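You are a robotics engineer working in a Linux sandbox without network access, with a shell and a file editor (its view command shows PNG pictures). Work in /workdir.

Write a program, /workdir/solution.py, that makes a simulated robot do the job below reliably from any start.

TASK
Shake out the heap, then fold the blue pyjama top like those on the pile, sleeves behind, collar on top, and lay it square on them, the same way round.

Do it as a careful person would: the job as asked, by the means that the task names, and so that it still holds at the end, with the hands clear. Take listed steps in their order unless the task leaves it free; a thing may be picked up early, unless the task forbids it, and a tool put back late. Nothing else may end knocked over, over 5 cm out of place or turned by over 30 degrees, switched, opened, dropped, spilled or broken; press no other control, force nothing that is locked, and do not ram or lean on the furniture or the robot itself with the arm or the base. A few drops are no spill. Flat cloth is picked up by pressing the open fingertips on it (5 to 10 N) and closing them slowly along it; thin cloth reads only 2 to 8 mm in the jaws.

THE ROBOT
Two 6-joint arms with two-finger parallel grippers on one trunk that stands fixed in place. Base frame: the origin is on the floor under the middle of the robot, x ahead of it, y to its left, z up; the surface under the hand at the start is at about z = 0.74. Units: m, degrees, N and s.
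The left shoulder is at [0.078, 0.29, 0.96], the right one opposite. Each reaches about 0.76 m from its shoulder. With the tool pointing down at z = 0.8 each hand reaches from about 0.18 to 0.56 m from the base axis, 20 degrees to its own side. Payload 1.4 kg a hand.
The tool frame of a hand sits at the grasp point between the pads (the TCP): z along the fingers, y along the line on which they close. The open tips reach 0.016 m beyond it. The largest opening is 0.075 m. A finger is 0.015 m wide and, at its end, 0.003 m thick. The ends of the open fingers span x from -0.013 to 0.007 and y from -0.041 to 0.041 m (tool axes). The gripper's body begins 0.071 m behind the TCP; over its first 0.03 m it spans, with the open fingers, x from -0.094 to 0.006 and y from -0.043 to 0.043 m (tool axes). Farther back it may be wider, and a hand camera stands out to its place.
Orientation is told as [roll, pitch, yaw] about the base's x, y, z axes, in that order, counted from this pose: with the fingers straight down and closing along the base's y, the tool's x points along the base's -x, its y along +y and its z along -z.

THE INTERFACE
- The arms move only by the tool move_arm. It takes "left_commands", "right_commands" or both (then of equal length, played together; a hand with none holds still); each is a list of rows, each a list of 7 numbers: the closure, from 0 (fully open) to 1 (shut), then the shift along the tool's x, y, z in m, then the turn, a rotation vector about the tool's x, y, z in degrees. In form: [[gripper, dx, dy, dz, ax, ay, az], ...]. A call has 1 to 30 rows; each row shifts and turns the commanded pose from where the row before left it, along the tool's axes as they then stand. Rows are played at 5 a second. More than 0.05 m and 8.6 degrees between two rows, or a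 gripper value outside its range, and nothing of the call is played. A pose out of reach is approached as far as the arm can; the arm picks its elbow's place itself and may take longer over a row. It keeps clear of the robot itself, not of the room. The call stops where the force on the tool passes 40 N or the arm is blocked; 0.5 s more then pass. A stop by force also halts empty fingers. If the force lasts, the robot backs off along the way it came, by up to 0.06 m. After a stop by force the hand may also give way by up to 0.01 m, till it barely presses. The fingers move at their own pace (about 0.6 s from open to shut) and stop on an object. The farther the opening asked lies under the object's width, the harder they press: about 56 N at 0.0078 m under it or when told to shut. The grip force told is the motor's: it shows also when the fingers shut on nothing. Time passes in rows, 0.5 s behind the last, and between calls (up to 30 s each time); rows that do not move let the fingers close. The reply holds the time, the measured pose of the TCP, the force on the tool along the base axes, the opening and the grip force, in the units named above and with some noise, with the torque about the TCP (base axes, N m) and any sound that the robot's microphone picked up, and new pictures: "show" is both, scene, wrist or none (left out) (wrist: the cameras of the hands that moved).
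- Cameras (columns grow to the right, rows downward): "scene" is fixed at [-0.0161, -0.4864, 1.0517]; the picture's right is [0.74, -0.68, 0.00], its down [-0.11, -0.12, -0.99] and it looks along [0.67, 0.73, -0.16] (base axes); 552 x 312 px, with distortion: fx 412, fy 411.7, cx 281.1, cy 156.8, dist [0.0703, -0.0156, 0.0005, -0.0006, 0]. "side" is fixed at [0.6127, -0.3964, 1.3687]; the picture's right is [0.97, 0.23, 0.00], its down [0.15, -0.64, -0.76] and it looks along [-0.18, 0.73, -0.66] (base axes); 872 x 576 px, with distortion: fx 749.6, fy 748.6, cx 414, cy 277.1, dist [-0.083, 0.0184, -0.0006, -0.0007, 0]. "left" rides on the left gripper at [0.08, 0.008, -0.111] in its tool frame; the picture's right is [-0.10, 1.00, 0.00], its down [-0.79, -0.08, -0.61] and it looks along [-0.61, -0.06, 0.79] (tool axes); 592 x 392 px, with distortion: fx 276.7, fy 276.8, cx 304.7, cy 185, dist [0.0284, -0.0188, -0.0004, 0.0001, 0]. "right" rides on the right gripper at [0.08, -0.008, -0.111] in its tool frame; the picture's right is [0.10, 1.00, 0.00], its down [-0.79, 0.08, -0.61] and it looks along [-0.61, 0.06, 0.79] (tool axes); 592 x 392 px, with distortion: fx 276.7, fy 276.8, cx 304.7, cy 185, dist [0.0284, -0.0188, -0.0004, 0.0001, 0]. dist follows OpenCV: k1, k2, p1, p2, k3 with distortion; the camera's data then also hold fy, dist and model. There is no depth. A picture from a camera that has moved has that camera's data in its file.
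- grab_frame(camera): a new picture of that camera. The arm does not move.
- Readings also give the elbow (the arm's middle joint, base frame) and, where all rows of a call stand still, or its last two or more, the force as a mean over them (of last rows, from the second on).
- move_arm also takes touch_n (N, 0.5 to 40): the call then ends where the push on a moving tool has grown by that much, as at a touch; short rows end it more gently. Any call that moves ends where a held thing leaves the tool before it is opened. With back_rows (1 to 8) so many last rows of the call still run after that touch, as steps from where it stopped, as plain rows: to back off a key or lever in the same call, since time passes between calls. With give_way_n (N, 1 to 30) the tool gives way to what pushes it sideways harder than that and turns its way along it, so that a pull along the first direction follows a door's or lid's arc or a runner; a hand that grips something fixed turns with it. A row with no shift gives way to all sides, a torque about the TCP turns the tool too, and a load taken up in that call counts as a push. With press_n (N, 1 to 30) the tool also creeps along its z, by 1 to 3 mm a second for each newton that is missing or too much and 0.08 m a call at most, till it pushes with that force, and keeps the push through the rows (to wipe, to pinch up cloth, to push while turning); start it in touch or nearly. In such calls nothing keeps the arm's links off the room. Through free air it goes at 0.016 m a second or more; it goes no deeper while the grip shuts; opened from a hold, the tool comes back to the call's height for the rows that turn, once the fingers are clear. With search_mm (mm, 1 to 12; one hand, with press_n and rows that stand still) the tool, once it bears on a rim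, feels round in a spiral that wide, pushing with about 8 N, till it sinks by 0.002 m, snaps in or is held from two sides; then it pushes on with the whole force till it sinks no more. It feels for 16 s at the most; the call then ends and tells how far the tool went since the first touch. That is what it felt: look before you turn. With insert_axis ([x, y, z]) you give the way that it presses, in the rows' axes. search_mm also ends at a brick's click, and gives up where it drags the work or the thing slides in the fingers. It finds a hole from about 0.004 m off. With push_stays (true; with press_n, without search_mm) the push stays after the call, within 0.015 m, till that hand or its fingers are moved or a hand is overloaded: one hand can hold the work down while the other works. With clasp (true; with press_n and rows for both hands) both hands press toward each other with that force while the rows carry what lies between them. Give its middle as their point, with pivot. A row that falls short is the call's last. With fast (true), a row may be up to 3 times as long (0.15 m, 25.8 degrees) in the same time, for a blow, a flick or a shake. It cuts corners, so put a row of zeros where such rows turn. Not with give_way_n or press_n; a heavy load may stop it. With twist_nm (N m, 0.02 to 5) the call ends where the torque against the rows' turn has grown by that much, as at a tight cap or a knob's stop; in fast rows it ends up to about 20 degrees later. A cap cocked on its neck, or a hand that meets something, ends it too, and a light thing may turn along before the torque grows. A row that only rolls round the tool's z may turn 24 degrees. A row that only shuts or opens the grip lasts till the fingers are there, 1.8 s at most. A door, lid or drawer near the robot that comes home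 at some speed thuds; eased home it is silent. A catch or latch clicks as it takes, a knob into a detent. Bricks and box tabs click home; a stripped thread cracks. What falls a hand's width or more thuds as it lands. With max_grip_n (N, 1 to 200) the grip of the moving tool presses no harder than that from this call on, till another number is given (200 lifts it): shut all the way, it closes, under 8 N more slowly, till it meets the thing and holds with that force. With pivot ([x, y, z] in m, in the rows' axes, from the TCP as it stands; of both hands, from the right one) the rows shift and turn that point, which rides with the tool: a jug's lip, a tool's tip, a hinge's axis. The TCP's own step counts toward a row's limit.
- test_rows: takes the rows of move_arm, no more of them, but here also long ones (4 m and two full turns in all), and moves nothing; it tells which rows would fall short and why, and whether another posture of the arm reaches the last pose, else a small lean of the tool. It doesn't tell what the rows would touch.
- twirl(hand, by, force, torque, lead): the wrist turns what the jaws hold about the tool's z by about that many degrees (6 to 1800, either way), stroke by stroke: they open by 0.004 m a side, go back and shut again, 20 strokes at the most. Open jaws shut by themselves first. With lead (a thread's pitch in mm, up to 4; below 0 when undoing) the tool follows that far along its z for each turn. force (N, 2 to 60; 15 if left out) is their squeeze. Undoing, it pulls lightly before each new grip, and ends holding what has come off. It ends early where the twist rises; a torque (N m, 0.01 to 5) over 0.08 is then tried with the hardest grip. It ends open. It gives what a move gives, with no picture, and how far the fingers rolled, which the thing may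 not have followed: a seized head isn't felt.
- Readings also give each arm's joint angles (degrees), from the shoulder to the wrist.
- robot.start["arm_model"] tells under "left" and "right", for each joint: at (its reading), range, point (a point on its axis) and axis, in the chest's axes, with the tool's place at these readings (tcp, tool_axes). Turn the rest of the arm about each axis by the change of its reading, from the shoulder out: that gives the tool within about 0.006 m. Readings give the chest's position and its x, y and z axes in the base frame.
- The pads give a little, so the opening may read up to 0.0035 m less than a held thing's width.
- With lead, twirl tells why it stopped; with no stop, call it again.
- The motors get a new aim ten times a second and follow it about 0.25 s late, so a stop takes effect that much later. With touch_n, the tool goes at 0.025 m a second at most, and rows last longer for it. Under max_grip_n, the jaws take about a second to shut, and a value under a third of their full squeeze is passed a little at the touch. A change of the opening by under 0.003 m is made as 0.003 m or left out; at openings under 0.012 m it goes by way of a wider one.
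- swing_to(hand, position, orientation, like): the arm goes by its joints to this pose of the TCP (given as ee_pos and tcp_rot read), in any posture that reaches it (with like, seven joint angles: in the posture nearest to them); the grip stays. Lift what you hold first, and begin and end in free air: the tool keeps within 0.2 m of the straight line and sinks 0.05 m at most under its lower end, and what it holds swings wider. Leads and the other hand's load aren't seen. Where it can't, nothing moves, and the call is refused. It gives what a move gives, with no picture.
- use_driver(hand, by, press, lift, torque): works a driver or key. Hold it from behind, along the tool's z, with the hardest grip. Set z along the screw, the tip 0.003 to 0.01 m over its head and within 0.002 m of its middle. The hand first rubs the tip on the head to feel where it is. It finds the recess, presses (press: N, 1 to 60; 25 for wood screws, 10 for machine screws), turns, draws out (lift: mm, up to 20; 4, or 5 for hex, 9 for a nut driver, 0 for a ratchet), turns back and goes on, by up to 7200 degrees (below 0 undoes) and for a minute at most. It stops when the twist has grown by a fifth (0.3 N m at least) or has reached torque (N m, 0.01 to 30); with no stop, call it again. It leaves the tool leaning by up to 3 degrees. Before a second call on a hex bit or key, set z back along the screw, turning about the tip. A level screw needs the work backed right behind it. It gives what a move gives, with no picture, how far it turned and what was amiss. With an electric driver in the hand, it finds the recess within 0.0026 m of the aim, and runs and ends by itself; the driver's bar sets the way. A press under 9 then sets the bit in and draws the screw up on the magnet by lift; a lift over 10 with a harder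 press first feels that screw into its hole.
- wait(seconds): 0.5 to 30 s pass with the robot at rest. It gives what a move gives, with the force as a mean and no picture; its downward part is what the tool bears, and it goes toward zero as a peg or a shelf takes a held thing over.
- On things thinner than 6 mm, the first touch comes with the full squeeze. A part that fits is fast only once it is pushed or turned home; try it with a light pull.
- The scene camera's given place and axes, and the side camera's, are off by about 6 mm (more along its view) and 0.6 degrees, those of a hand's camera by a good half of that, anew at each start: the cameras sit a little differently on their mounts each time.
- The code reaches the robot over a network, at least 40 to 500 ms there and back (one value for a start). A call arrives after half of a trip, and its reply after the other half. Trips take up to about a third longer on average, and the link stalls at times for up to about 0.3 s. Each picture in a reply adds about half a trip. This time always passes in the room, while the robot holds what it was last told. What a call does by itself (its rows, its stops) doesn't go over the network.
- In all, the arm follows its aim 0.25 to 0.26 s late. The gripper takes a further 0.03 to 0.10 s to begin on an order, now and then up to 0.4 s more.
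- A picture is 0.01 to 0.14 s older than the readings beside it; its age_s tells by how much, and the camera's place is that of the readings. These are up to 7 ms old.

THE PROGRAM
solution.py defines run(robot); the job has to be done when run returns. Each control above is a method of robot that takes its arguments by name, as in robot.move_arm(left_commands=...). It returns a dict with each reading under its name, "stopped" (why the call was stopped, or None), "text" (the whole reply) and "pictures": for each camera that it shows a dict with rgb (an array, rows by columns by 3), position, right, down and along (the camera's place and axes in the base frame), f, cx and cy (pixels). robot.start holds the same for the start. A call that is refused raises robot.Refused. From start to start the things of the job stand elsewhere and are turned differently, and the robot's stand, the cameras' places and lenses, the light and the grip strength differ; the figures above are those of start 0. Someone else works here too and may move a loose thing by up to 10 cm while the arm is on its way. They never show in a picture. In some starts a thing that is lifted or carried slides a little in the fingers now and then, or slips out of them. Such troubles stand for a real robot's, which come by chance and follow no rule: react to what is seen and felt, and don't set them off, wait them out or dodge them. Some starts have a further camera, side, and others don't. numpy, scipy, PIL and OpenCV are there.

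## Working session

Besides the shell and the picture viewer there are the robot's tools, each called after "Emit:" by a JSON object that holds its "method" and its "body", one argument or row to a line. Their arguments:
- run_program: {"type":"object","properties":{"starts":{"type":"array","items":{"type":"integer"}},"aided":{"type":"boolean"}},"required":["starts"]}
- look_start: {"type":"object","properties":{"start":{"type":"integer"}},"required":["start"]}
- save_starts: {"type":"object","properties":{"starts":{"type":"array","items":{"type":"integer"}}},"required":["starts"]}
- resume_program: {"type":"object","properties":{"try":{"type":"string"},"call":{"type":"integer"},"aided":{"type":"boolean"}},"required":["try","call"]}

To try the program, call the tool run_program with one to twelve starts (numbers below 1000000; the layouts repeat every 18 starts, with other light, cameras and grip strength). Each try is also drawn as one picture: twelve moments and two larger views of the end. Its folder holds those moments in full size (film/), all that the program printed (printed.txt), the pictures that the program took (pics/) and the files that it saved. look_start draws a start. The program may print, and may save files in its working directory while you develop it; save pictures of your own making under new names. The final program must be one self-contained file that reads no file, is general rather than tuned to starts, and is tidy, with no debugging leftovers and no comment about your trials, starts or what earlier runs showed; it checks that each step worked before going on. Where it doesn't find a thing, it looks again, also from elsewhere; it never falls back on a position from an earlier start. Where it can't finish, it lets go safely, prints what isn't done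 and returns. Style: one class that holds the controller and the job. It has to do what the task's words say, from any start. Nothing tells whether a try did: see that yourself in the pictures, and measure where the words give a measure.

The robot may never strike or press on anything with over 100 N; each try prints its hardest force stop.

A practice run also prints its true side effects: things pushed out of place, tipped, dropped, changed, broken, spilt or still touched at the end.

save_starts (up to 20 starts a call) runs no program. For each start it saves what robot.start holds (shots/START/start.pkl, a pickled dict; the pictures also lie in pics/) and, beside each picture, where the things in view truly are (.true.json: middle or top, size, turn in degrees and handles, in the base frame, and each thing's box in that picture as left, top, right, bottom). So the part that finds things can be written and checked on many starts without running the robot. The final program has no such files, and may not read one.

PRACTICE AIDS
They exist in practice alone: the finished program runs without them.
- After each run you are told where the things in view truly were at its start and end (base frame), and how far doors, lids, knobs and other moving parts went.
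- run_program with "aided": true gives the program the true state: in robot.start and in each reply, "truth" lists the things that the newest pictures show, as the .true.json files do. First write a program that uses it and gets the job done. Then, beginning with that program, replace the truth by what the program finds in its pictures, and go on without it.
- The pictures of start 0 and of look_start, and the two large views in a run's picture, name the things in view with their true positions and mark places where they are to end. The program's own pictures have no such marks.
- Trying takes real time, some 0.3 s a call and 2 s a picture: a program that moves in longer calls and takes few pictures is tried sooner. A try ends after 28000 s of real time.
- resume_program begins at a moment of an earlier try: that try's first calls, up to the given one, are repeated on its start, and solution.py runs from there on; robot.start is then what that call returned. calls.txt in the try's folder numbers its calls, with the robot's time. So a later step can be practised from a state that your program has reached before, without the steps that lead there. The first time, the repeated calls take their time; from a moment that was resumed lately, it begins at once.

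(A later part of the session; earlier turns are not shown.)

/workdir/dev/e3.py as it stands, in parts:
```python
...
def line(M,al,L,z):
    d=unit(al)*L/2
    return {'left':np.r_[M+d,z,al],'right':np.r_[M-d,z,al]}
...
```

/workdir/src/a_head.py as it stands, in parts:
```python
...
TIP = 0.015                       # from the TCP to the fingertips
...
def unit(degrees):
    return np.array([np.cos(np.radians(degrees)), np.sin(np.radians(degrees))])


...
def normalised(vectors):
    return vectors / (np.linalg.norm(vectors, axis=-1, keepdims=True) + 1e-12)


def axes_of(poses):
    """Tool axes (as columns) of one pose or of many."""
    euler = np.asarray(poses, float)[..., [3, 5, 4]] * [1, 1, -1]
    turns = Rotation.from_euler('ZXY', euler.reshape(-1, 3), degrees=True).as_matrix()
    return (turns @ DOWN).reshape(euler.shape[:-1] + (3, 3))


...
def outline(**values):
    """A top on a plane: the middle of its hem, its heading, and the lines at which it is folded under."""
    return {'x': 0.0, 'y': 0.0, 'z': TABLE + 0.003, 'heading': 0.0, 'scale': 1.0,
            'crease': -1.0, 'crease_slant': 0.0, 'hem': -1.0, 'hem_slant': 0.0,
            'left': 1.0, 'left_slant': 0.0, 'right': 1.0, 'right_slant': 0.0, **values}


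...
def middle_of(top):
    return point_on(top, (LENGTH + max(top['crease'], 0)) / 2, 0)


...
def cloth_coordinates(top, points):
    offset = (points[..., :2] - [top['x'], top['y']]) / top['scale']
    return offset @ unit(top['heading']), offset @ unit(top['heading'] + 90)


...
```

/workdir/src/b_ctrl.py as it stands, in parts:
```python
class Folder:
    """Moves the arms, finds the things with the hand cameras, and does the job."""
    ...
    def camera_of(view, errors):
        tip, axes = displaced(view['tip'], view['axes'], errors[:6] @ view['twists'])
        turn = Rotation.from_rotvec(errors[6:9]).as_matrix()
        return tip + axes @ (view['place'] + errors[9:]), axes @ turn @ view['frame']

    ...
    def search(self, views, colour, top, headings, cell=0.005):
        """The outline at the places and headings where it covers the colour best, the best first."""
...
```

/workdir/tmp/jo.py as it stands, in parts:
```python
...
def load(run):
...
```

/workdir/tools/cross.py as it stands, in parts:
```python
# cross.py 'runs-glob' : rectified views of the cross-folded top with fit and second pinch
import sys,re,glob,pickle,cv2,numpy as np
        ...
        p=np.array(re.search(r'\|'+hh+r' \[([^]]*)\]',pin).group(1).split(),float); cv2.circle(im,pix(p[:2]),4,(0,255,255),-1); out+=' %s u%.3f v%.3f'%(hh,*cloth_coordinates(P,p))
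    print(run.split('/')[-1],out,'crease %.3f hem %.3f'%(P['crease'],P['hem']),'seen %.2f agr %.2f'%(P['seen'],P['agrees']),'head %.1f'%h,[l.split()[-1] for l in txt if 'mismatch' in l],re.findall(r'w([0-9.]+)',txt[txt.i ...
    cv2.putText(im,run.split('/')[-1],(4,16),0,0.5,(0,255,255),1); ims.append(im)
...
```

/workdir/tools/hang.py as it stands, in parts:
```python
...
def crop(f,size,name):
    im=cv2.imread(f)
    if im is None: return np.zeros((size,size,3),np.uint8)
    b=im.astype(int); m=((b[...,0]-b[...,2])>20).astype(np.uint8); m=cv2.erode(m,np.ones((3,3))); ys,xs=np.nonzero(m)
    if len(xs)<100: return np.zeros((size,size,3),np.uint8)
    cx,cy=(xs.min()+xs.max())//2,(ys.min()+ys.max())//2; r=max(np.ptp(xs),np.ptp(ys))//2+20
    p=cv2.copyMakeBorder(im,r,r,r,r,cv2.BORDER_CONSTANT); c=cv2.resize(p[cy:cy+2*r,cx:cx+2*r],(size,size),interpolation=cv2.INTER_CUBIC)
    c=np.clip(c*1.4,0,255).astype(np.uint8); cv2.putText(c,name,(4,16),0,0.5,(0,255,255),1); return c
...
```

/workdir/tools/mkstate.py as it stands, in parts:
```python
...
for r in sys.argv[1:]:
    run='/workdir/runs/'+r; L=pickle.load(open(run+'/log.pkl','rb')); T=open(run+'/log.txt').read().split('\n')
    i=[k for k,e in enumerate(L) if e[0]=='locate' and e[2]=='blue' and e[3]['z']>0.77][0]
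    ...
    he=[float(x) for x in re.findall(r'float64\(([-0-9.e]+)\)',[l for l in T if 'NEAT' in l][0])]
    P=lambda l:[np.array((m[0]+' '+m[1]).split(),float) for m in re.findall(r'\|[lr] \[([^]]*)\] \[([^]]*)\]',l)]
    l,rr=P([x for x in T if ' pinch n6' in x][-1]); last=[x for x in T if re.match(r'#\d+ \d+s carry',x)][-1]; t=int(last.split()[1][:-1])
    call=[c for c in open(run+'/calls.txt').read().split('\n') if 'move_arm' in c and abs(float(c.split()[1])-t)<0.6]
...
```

```bash
cd /workdir && cat > tools/relays.py <<'E'
# relays.py glob cam suffix size
import sys,glob,re,cv2,numpy as np
sys.path.insert(0,'/workdir'); from solution import unit
exec(open('/workdir/tools/hang.py').read().split('ims=[]')[0])
rows=[]; size=int(sys.argv[3])
for run in sorted(glob.glob('/workdir/runs/'+sys.argv[1]),key=lambda r:int(r.split('start')[1])):
    for pat in sys.argv[2].split(','):
        fs=sorted(glob.glob(run+'/v_*_%s.jpg'%pat)); rows.append([crop(f,size,run.split('start')[1]+' '+f.split('/')[-1][6:-4]) for f in fs])
n=max(map(len,rows)); z=np.zeros((size,size,3),np.uint8)
cv2.imwrite('/workdir/tmp/a.png',np.vstack([np.hstack([z]*(n-len(r))+r) for r in rows]))
E
cat > tools/corn2.py <<'E'
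import sys,re,glob,numpy as np
sys.path.insert(0,'/workdir'); from solution import *
for run in [r for g in sys.argv[1].split(',') for r in sorted(glob.glob('/workdir/runs/'+g),key=lambda r:int(r.split('start')[1]))]:
    T=open(run+'/log.txt').read().split('\n')
    for i in [i for i,l in enumerate(T) if l.startswith('  TELL') and 'green' in T[i+1]]:
        Q=np.array([np.array(m.split(','),float) for m in re.findall(r'\[([-0-9., ]+)\]',T[i])]); top=float(re.search(r'top ([0-9.]+)',T[i])[1])
        g=np.array(re.findall(r'\[([-0-9., ]+)\]',T[i+1])[0].split(','),float); h=float(T[i+1].split()[-1])
        L=np.c_[(Q[:,:2]-g[:2])@unit(h),(Q[:,:2]-g[:2])@unit(h+90)]*1000; C=L[5:]; C=C[np.lexsort((-np.sign(C[:,1]),-np.sign(C[:,0])))]
        row=np.r_[C.ravel(),L[4],L[0],L[1],L[2],L[3],(top-0.782)*1000]
        print(run.split('/')[-1].ljust(14),T[i].split()[2].ljust(11),'FL %4.0f %4.0f FR %4.0f %4.0f NL %4.0f %4.0f NR %4.0f %4.0f | neck %4.0f %3.0f | hem %4.0f %3.0f %4.0f %3.0f | slv %3.0f %3.0f %3.0f %3.0f | top %2.0f'%tuple(row))
E
python3 tools/corn2.py '025_*'; python3 tools/relays.py '025_*' k1_scene,k3_scene,end_scene,end_side,look_left 240
```

```text
025_start67    orig_end    FL   98   61 FR   90  -88 NL -114   85 NR  -76  -91 | neck   96   3 | hem   85  27   74   0 | slv   6  55  12 -42 | top 47
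025_start67    same_end    FL   96   68 FR   98  -90 NL -106   86 NR  -78  -82 | neck  106  -0 | hem   95  25   82  -5 | slv   9  59  22 -34 | top 50
025_start67    shake_end   FL   96   68 FR  101  -81 NL -105   85 NR  -83  -74 | neck  106  -2 | hem   95  25   77   5 | slv   9  67  24 -36 | top 48
025_start67    keep_end    FL   99   69 FR  101  -89 NL -103   86 NR  -83  -74 | neck  109  -1 | hem   98  26   85  -7 | slv  14  63  24 -45 | top 49
025_start67    skew_end    FL   97   68 FR  105  -81 NL -105   85 NR  -72  -91 | neck  109  -1 | hem   96  26   76  -2 | slv   5  63  23 -43 | top 50
025_start67    twist0_end  FL   98   68 FR   99  -88 NL -105   85 NR  -92  -67 | neck  108  -3 | hem   98  26   78  -5 | slv  12  65  24 -42 | top 54
025_start67    fan_end     FL  122   44 FR  101  -84 NL -107   83 NR  -86  -83 | neck  105  -2 | hem   95  28   71  -3 | slv   3  65  25 -44 | top 52
025_start67    span_end    FL  127   43 FR  105  -83 NL -107   82 NR  -82  -88 | neck  109  -2 | hem   99  27   73  -0 | slv   8  64  23 -41 | top 50
```

View /workdir/tmp/a.png

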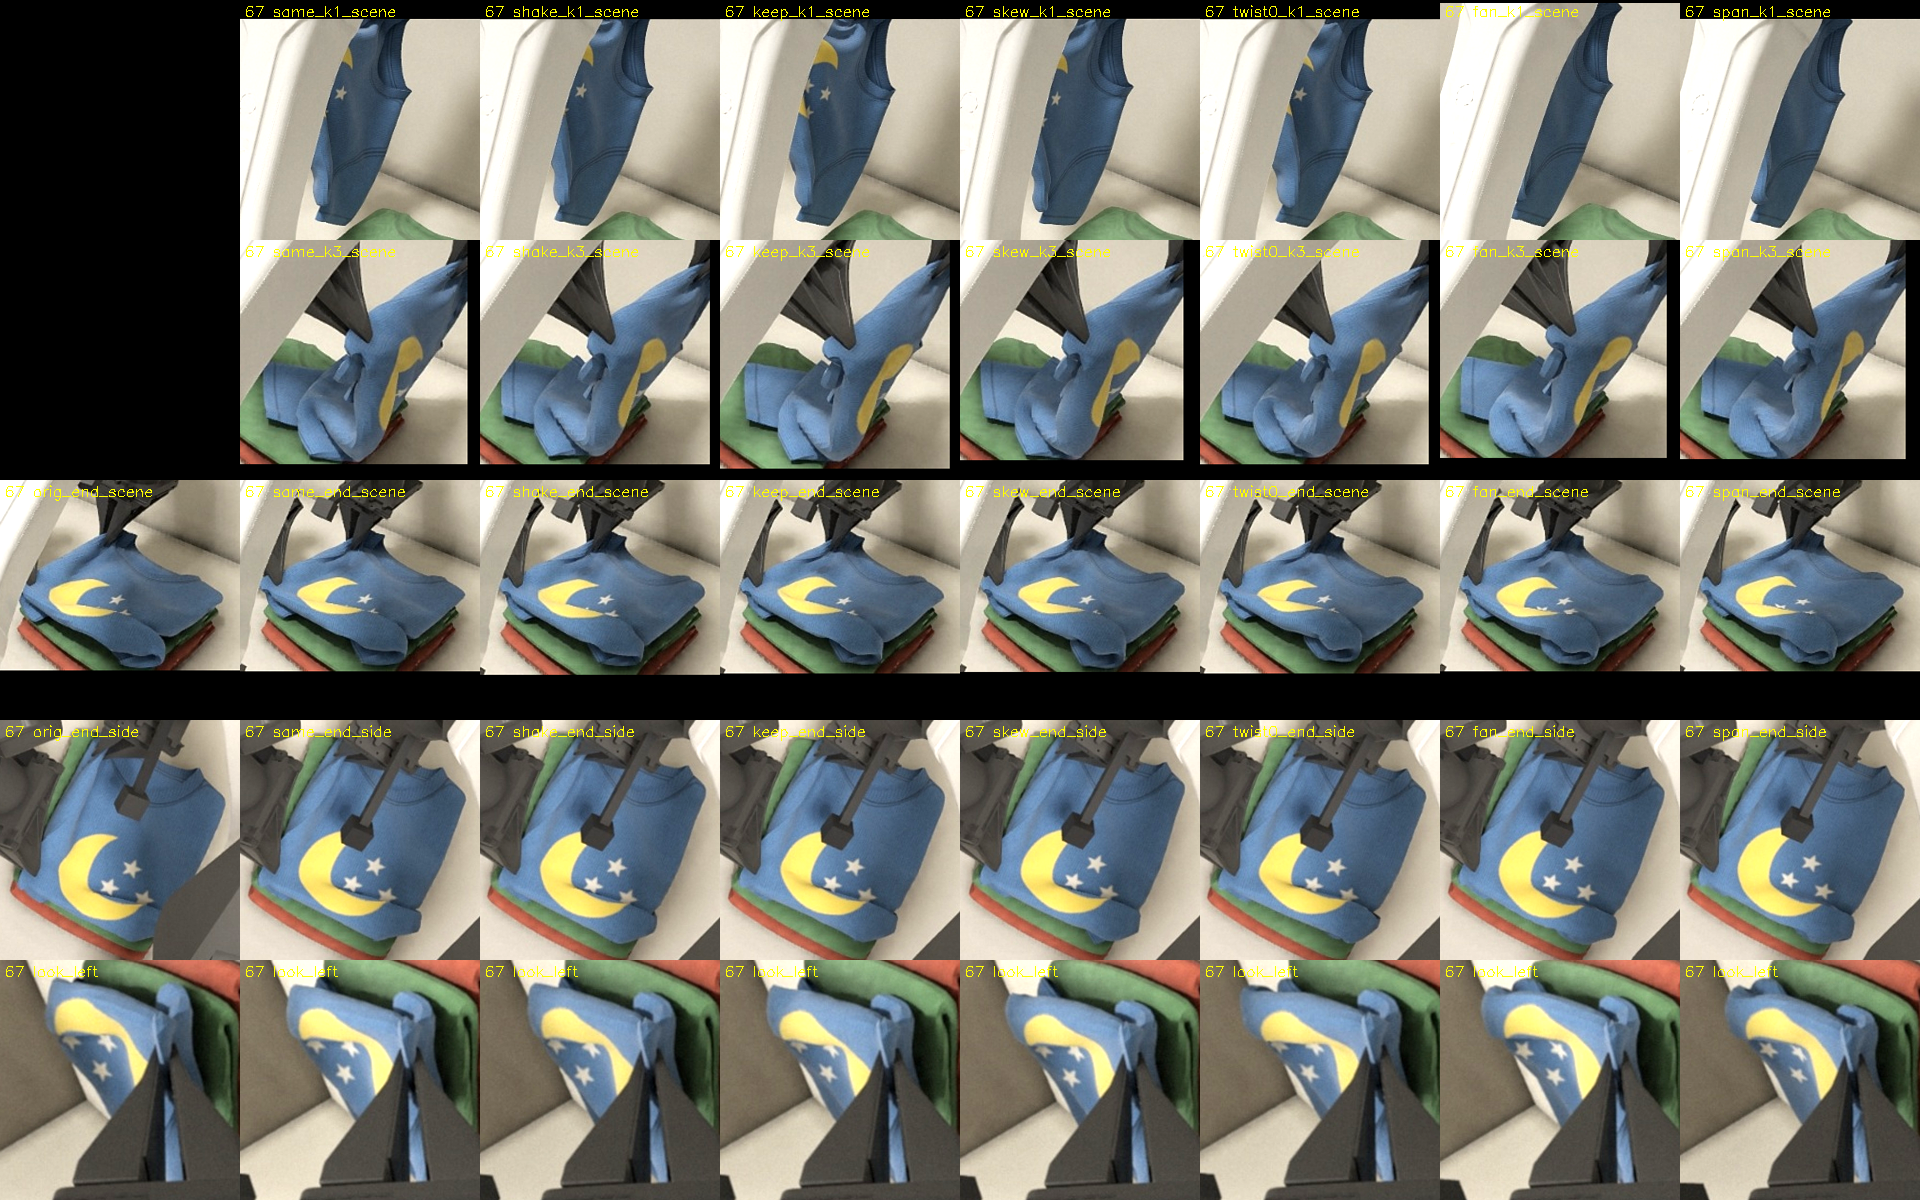

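```bash
cd /workdir && cat > tools/half.py <<'E'
# half.py 'runs-glob' : rectified views of the halved top before the second pinch
import sys,re,glob,pickle,cv2,numpy as np
sys.path.insert(0,'/workdir'); from solution import *
ims=[]; W,H=600,330; c=0.00092
for run in [r for g in sys.argv[1].split(',') for r in sorted(glob.glob('/workdir/runs/'+g),key=lambda r:int(r.split('start')[1]))]:
    L=pickle.load(open(run+'/log.pkl','rb'))
    idx=[i for i,e in enumerate(L) if e[0]=='locate' and e[2]=='blue' and 0.744<e[3]['z']<0.77]
    i=idx[0]; e=[x for x in L[:i] if x[0]=='views'][-1]; v=[v for v in e[2] if v['hand']=='left'][0]; P=L[i][3]
    m,h=middle_of(P),P['heading']
    a,l=np.meshgrid((H/2-np.arange(H))*c-0.01,(W/2-np.arange(W))*c,indexing='ij'); g=m+a[...,None]*unit(h)+l[...,None]*unit(h+90)
    pl,fr=Folder.camera_of(v,e[3]['left']); loc=(np.dstack([g,np.full((H,W),0.745)])-pl)@fr
    px=cv2.projectPoints(loc.reshape(-1,3),np.zeros(3),np.zeros(3),*v['lens'])[0].reshape(H,W,2).astype(np.float32)
    im=cv2.remap(v['rgb'][:,:,::-1].copy(),px,None,cv2.INTER_CUBIC).astype(float)
    b=im[...,0]-im[...,2]>20; im=np.clip((im-np.median(im[b],0))*2.2+np.array([170,120,80]),0,255).astype(np.uint8)
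    cv2.putText(im,run.split('/')[-1]+' cr %.0f sl %.0f hem %.0f'%(1000*P['crease'],1000*P['crease_slant'],1000*P['hem']),(4,16),0,0.5,(0,0,255),1); ims.append(im)
ims+=[0*ims[0]]*(-len(ims)%3); cv2.imwrite('/workdir/tmp/a.png',np.vstack([np.hstack(ims[i:i+3]) for i in range(0,len(ims),3)]))
E
python3 tools/half.py '024_start67,020_start13,022_start17,024_start57,024_start71,020_start11,024_start55,024_start56,024_start65,024_start62,024_start60,024_start66'
```

```text
(no output)
```

View /workdir/tmp/a.png

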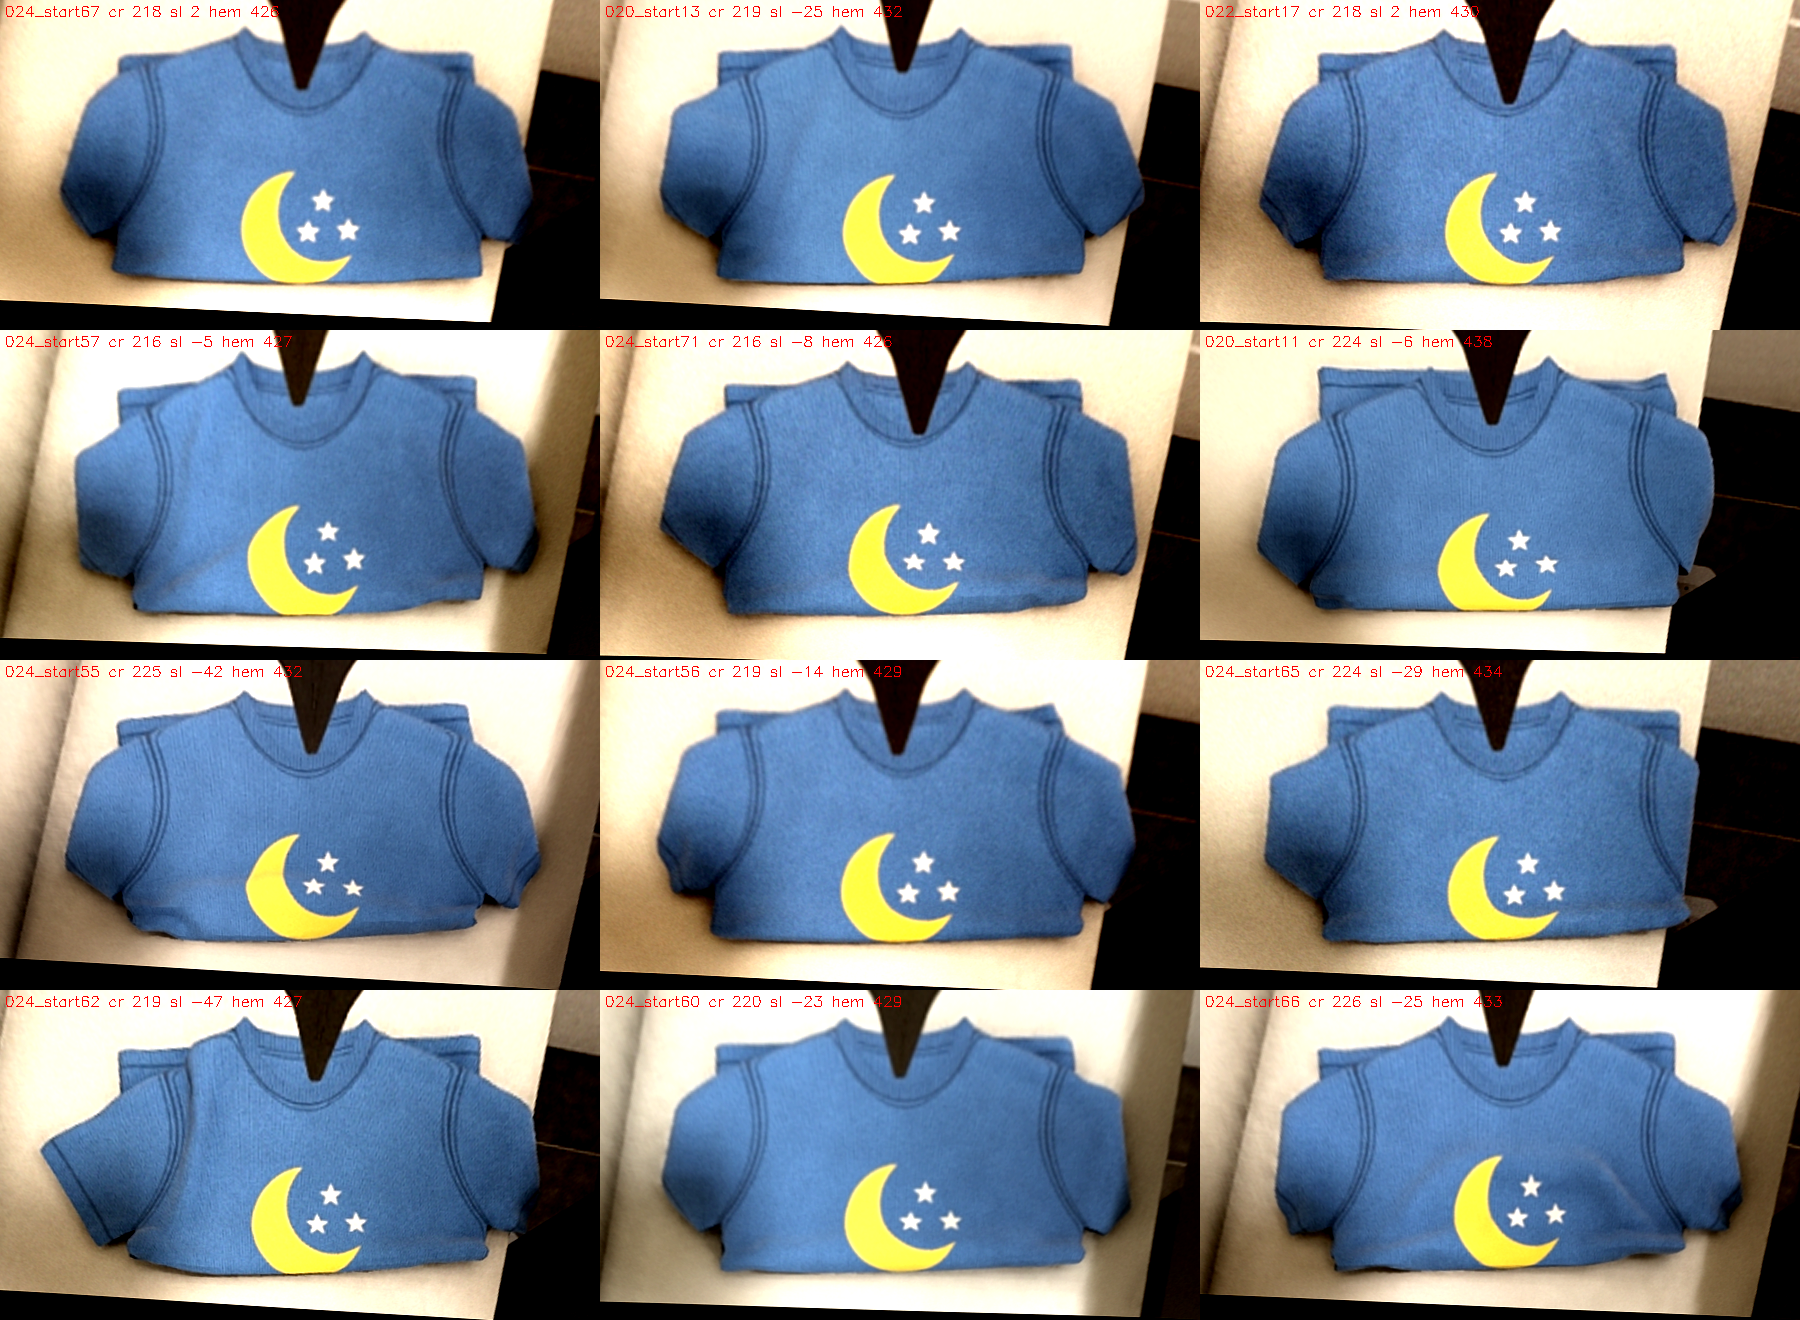

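```bash
cd /workdir && cat > tools/seq2.py <<'E'
import sys,glob,cv2,numpy as np
exec(open('/workdir/tools/hang.py').read().split('ims=[]')[0])
rows=[]; S=int(sys.argv[1])
for run in sys.argv[3:]:
    run='/workdir/runs/'+run; row=[]
    for it in sys.argv[2].split(','):
        pat,k=it.split(':'); fs=sorted(glob.glob(run+'/v_*_%s.jpg'%pat)); row.append(crop(fs[int(k)] if fs else '',S,run.split('/')[-1]+' '+it))
    rows.append(np.hstack(row))
cv2.imwrite('/workdir/tmp/a.png',np.vstack(rows))
E
python3 tools/seq2.py 370 grip_left:-1,carry_scene:1,carry_scene:2,carry_scene:3,carry_scene:4 024_start67 020_start13 022_start13 023_start31
```

```text
[ WARN:0@0.023] global loadsave.cpp:275 findDecoder imread_(''): can't open/read file: check file path/integrity
```

View /workdir/tmp/a.png

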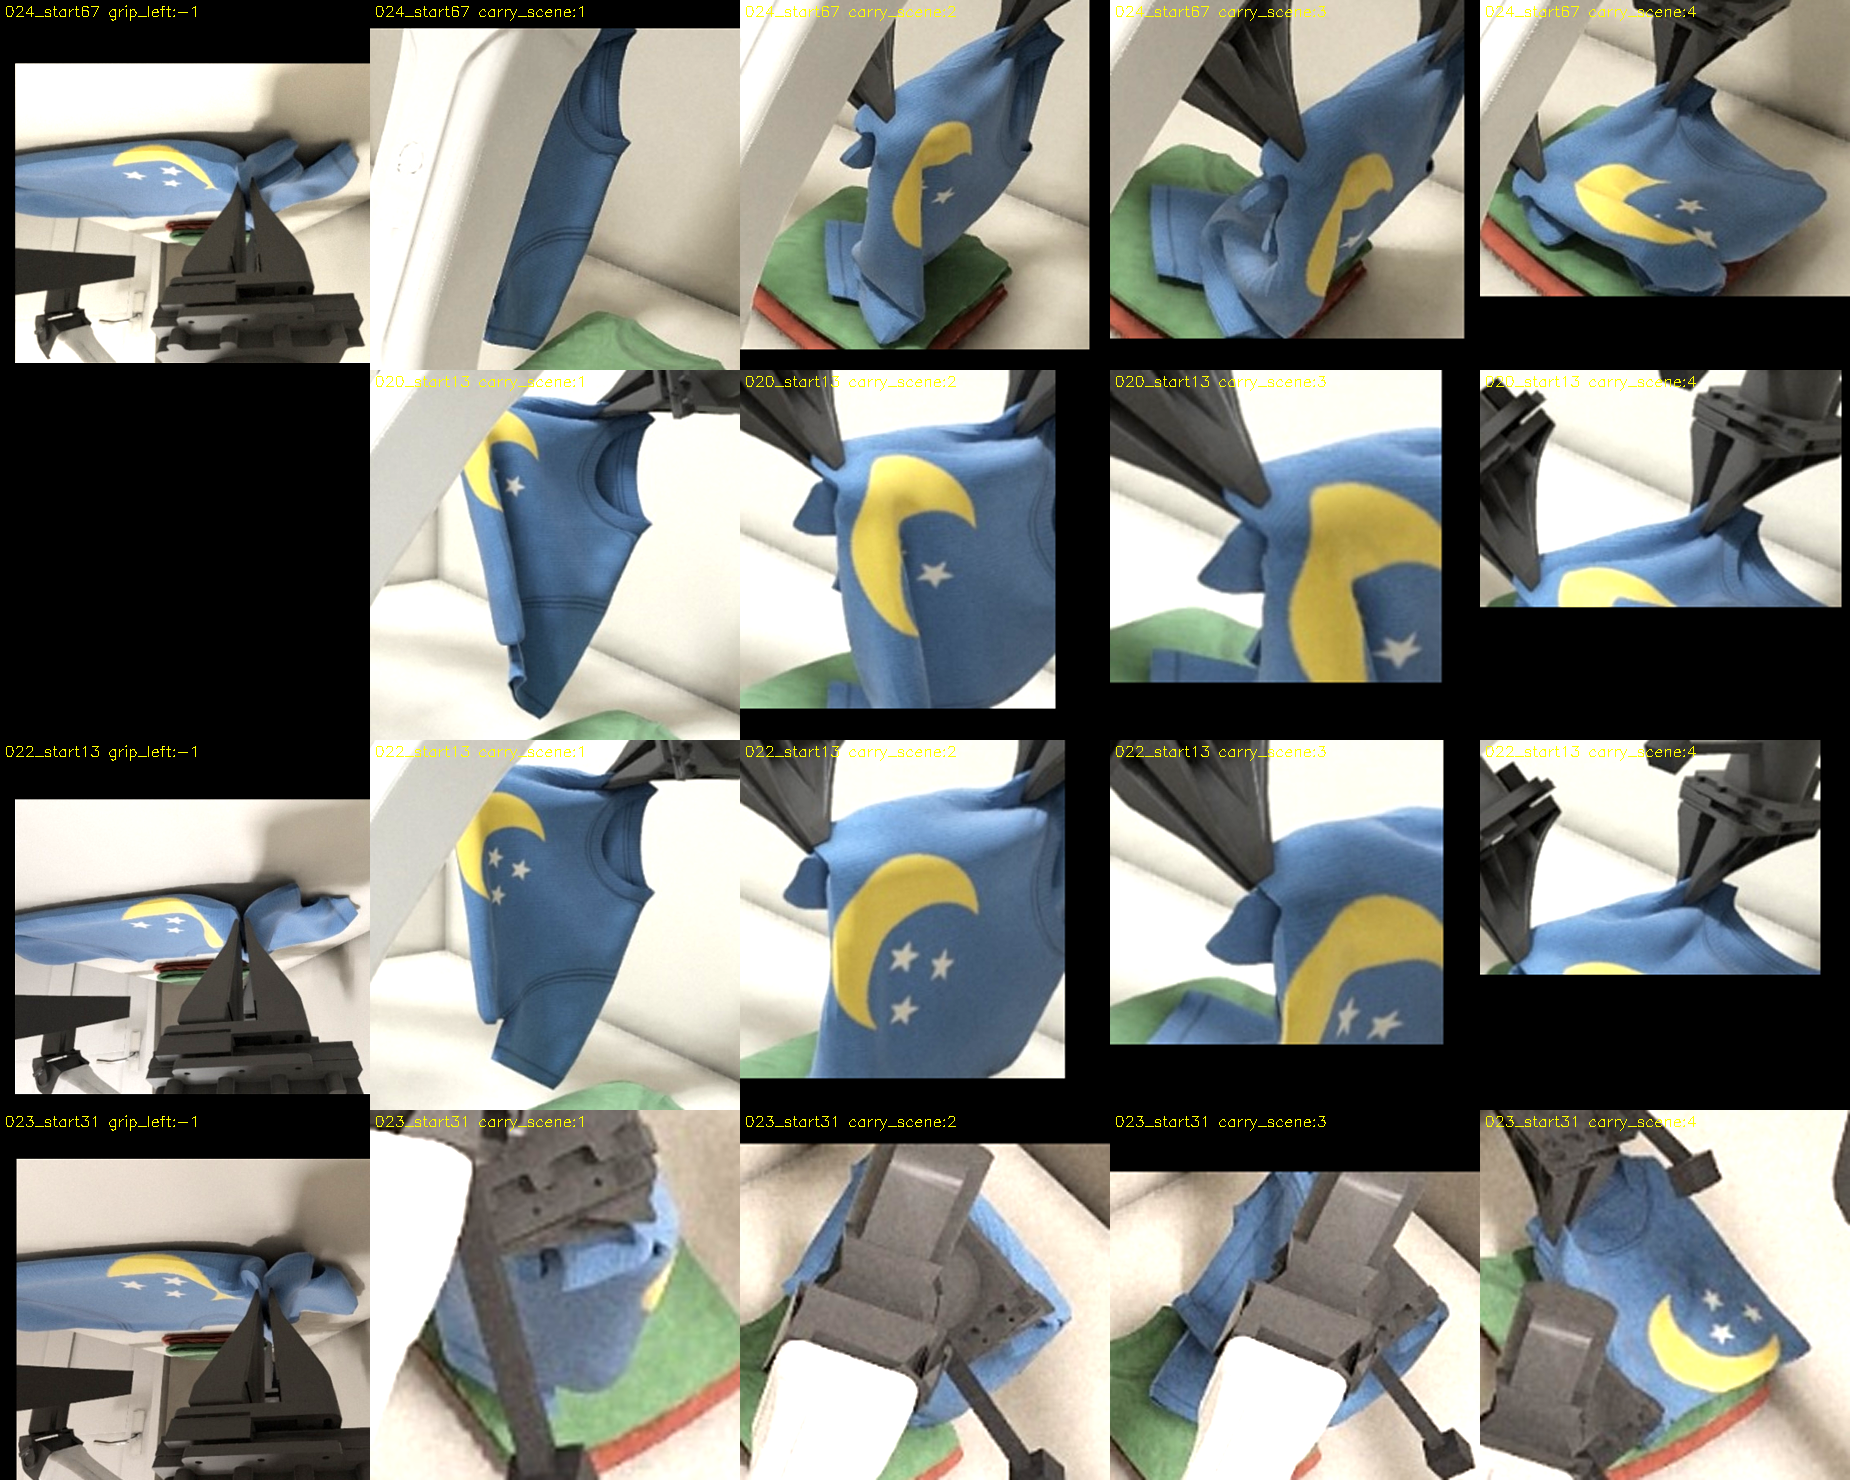

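```bash
cd /workdir && ls runs/024_start67/pics | head -80 | tr '\n' ' '; cat runs/024_start67/pics/$(ls runs/024_start67/pics | grep left.json | tail -1); cat tools/grip.py
```

```text
000_left.json 000_left.png 000_right.json 000_right.png 000_scene.json 000_scene.png 000_side.json 000_side.png 001_side.json 001_side.png 004_left.json 004_left.png 005_right.json 005_right.png 007_left.json 007_left.png 008_right.json 008_right.png 011_left.json 011_left.png 012_right.json 012_right.png 013_side.json 013_side.png 015_side.json 015_side.png 017_left.json 017_left.png 018_right.json 018_right.png 026_side.json 026_side.png 027_scene.json 027_scene.png 031_side.json 031_side.png 032_scene.json 032_scene.png 042_left.json 042_left.png 043_right.json 043_right.png 044_side.json 044_side.png 046_left.json 046_left.png 047_right.json 047_right.png 048_side.json 048_side.png 056_left.json 056_left.png 057_right.json 057_right.png 058_side.json 058_side.png 061_left.json 061_left.png 062_right.json 062_right.png 063_side.json 063_side.png 066_left.json 066_left.png 067_right.json 067_right.png 071_left.json 071_left.png 072_right.json 072_right.png 076_side.json 076_side.png 077_scene.json 077_scene.png 078_left.json 078_left.png 079_right.json 079_right.png 081_side.json 081_side.png {"position": [0.2854, -0.0287, 1.0479], "right": [0.6331, 0.6838, -0.3628], "down": [0.599, -0.1359, 0.7891], "along": [0.4903, -0.7168, -0.4957], "f": 276.7, "cx": 304.7, "cy": 185.0, "fy": 276.8, "dist": [0.0284, -0.0188, -0.0004, 0.0001, 0], "model": "radial", "age_s": 0.112}import sys,glob,cv2,numpy as np
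ims=[]
for run in sorted(glob.glob('/workdir/runs/'+sys.argv[1]),key=lambda r:int(r.split('start')[1])):
    for f in sorted(glob.glob(run+f'/v_*_grip_{sys.argv[2]}.jpg'))[-2:]:
        c=cv2.imread(f)[60:340,130:470]; c=np.clip(c*1.3,0,255).astype(np.uint8); cv2.putText(c,run.split('start')[1],(4,16),0,0.5,(0,0,255),1); ims.append(c)
ims+=[0*ims[0]]*(-len(ims)%6); cv2.imwrite('/workdir/tmp/a.png',np.vstack([np.hstack(ims[i:i+6]) for i in range(0,len(ims),6)]))
```

```bash
cd /workdir && cat > tools/inboard.py <<'E'
import sys,glob,re,cv2,numpy as np
sys.path.insert(0,'/workdir'); from solution import *
import pickle,json
fr=np.array([[-0.10,1,0],[-0.79,-0.08,-0.61],[-0.61,-0.06,0.79]]); fr=normalised(fr); pl=np.array([0.08,0.008,-0.111-TIP]); ims=[]
for run in [r for g in sys.argv[1].split(',') for r in sorted(glob.glob('/workdir/runs/'+g),key=lambda r:int(r.split('start')[1]))]:
    fs=sorted(glob.glob(run+'/v_*_grip_left.jpg')); T=open(run+'/log.txt').read().split('\n')
    P=lambda l:[np.array((m[0]+' '+m[1]).split(),float) for m in re.findall(r'\|[lr] \[([^]]*)\] \[([^]]*)\]',l)]
    k=[i for i,x in enumerate(T) if ' pinch n6' in x][-1]; a=P(T[k])[0]; b=P(T[k+1])[0]; w=re.findall(r'w([0-9.]+)',T[k+2])
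    L=pickle.load(open(run+'/log.pkl','rb')); v=[v for v in [e for e in L if e[0]=='views'][-1][2] if v['hand']=='left'][0]
    i=[k for k,e in enumerate(L) if e[0]=='locate' and e[2]=='blue' and e[3]['z']>0.77][0]; H=[x for x in L[:i] if x[0]=='locate' and x[2]=='blue'][-1][3]
    E=[e for e in L if e[0]=='views'][-1][3]['left']
    A=axes_of(np.r_[0,0,0,0,a[4],0]); c=A@(v['place']+E[9:]); F=A@Rotation.from_rotvec(E[6:9]).as_matrix()@v['frame']
    N=300; cell=0.0006; x,y=np.meshgrid((N/3-np.arange(N*2//3))*cell,(N/2-np.arange(N))*cell,indexing='ij')
    px=cv2.projectPoints(((np.dstack([x,y,0*x])-c)@F).reshape(-1,3),np.zeros(3),np.zeros(3),*v['lens'])[0].reshape(*x.shape,2).astype(np.float32)
    im=cv2.remap(cv2.imread(fs[-2]),px,None,cv2.INTER_CUBIC); q=im.astype(float); bl=(q[...,0]-q[...,2])/(q.sum(-1)+12)>0.06
    edge=np.median([x[np.nonzero(bl[:,j])[0].max(),0] for j in range(N//2-30,N//2+30) if bl[:,j].any()])
    creep=(b-a)[:2]@unit(a[3])
    im=np.clip(im*1.4,0,255).astype(np.uint8); cv2.line(im,(0,N//3),(N,N//3),(0,0,255),1); cv2.putText(im,run.split('/')[-1]+' %.0f+%.0f'%(-1000*edge,1000*creep),(4,16),0,0.5,(0,0,255),1); ims.append(im)
    i=[i for i,l in enumerate(T) if l.startswith('  TELL') and 'green' in T[i+1]][0]
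    Q=np.array([np.array(m.split(','),float) for m in re.findall(r'\[([-0-9., ]+)\]',T[i])]); top=float(re.search(r'top ([0-9.]+)',T[i])[1])
    g=np.array(re.findall(r'\[([-0-9., ]+)\]',T[i+1])[0].split(','),float); h=float(T[i+1].split()[-1])
    C=(np.c_[(Q[:,:2]-g[:2])@unit(h),(Q[:,:2]-g[:2])@unit(h+90)]*1000)[5:]; C=C[np.lexsort((-np.sign(C[:,1]),-np.sign(C[:,0])))]
    print(run.split('/')[-1].ljust(14),'inboard %3.0f creep %3.0f sum %3.0f'%(-1000*edge,1000*creep,1000*(creep-edge)),'u %.0f crease %.0f'%(1000*cloth_coordinates(H,a)[0],1000*(H['crease']+0.09*H['crease_slant'])),w,'NR-FR %4.0f NRv %4.0f NL-FL %4.0f top %3.0f'%(C[3,0]-C[1,0],C[3,1],C[2,0]-C[0,0],1000*top-782))
ims+=[0*ims[0]]*(-len(ims)%6); cv2.imwrite('/workdir/tmp/a.png',np.vstack([np.hstack(ims[i:i+6]) for i in range(0,len(ims),6)]))
E
python3 tools/inboard.py '022_*,023_*,024_*' | sort -k7 -n
```

```text
023_start30    inboard  11 creep   2 sum  13 u 237 crease 229 ['3.6', '5.0'] NR-FR -211 NRv  -80 NL-FL -192 top  41
022_start14    inboard  13 creep   3 sum  16 u 236 crease 226 ['3.0', '5.3'] NR-FR -166 NRv  -91 NL-FL -198 top  46
022_start1002  inboard  15 creep   2 sum  17 u 229 crease 223 ['2.9', '8.6'] NR-FR -215 NRv  -69 NL-FL -190 top  41
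023_start36    inboard  12 creep   8 sum  20 u 237 crease 224 ['3.3', '4.8'] NR-FR -186 NRv  -74 NL-FL -199 top  43
022_start9     inboard  19 creep   7 sum  26 u 234 crease 218 ['2.3', '6.1'] NR-FR -204 NRv  -88 NL-FL -195 top  41
023_start32    inboard  18 creep   8 sum  26 u 241 crease 220 ['3.8', '5.3'] NR-FR -212 NRv  -86 NL-FL -198 top  38
024_start54    inboard  19 creep   6 sum  26 u 240 crease 224 ['4.6', '6.1'] NR-FR -211 NRv  -74 NL-FL -187 top  50
022_start13    inboard  23 creep   6 sum  29 u 232 crease 215 ['4.3', '5.3'] NR-FR -209 NRv  -70 NL-FL -189 top  35
023_start26    inboard  22 creep   8 sum  29 u 239 crease 220 ['4.4', '6.8'] NR-FR -215 NRv  -83 NL-FL -186 top  39
024_start55    inboard  23 creep   8 sum  30 u 241 crease 221 ['4.3', '5.2'] NR-FR -215 NRv  -91 NL-FL -182 top  36
024_start59    inboard  23 creep   7 sum  30 u 241 crease 221 ['5.3', '5.0'] NR-FR -205 NRv  -65 NL-FL -191 top  45
022_start11    inboard  25 creep   8 sum  32 u 239 crease 219 ['6.5', '5.1'] NR-FR -214 NRv  -83 NL-FL -198 top  35
023_start29    inboard  25 creep   7 sum  32 u 239 crease 216 ['5.5', '4.8'] NR-FR -205 NRv -109 NL-FL -206 top  37
022_start8     inboard  26 creep   7 sum  33 u 241 crease 219 ['6.2', '5.0'] NR-FR -201 NRv  -66 NL-FL -186 top  48
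023_start40    inboard  26 creep   8 sum  34 u 240 crease 220 ['4.1', '5.0'] NR-FR -209 NRv -114 NL-FL -190 top  34
022_start10    inboard  29 creep   7 sum  36 u 242 crease 221 ['4.8', '5.4'] NR-FR -205 NRv  -92 NL-FL -197 top  40
022_start15    inboard  28 creep   7 sum  36 u 240 crease 216 ['6.5', '6.5'] NR-FR -211 NRv  -87 NL-FL -189 top  38
022_start17    inboard  28 creep   8 sum  36 u 231 crease 219 ['4.8', '5.2'] NR-FR -183 NRv -104 NL-FL -191 top  51
022_start2     inboard  28 creep   8 sum  36 u 241 crease 220 ['3.6', '5.0'] NR-FR -196 NRv  -81 NL-FL -196 top  53
024_start65    inboard  29 creep   7 sum  36 u 239 crease 222 ['5.4', '6.2'] NR-FR -211 NRv  -79 NL-FL -201 top  42
024_start68    inboard  26 creep  10 sum  36 u 240 crease 221 ['4.0', '5.2'] NR-FR -209 NRv  -97 NL-FL -189 top  42
023_start42    inboard  31 creep   6 sum  37 u 241 crease 222 ['5.0', '6.0'] NR-FR -202 NRv  -60 NL-FL -191 top  45
024_start66    inboard  30 creep   8 sum  38 u 240 crease 221 ['6.0', '5.2'] NR-FR -195 NRv  -81 NL-FL -189 top  51
022_start4     inboard  32 creep   8 sum  39 u 240 crease 217 ['6.7', '6.8'] NR-FR -193 NRv  -95 NL-FL -203 top  50
024_start56    inboard  31 creep   8 sum  39 u 238 crease 218 ['6.6', '6.4'] NR-FR -207 NRv  -86 NL-FL -199 top  38
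024_start62    inboard  32 creep   7 sum  39 u 239 crease 214 ['5.1', '4.7'] NR-FR -208 NRv  -74 NL-FL -185 top  41
023_start27    inboard  34 creep   6 sum  40 u 240 crease 213 ['5.5', '6.7'] NR-FR -212 NRv -100 NL-FL -204 top  32
023_start31    inboard  31 creep   9 sum  40 u 237 crease 216 ['5.0', '6.1'] NR-FR -210 NRv  -84 NL-FL -198 top  35
023_start33    inboard  32 creep   7 sum  40 u 237 crease 211 ['6.2', '6.2'] NR-FR -204 NRv  -96 NL-FL -185 top  47
024_start57    inboard  34 creep   6 sum  40 u 238 crease 216 ['6.2', '5.1'] NR-FR -204 NRv  -55 NL-FL -193 top  51
022_start24    inboard  34 creep   7 sum  41 u 240 crease 210 ['4.9', '5.5'] NR-FR -217 NRv  -68 NL-FL -190 top  36
023_start38    inboard  32 creep   9 sum  41 u 238 crease 218 ['5.0', '5.0'] NR-FR -186 NRv  -96 NL-FL -196 top  39
024_start60    inboard  34 creep   8 sum  41 u 239 crease 219 ['6.7', '5.5'] NR-FR -209 NRv  -84 NL-FL -187 top  36
024_start71    inboard  34 creep   8 sum  42 u 238 crease 217 ['6.3', '6.3'] NR-FR -208 NRv  -89 NL-FL -181 top  35
024_start67    inboard  32 creep  11 sum  43 u 239 crease 217 ['4.9', '5.2'] NR-FR -167 NRv  -90 NL-FL -202 top  46
023_start35    inboard  37 creep   9 sum  46 u 240 crease 218 ['6.5', '5.3'] NR-FR -194 NRv  -93 NL-FL -187 top  53
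```

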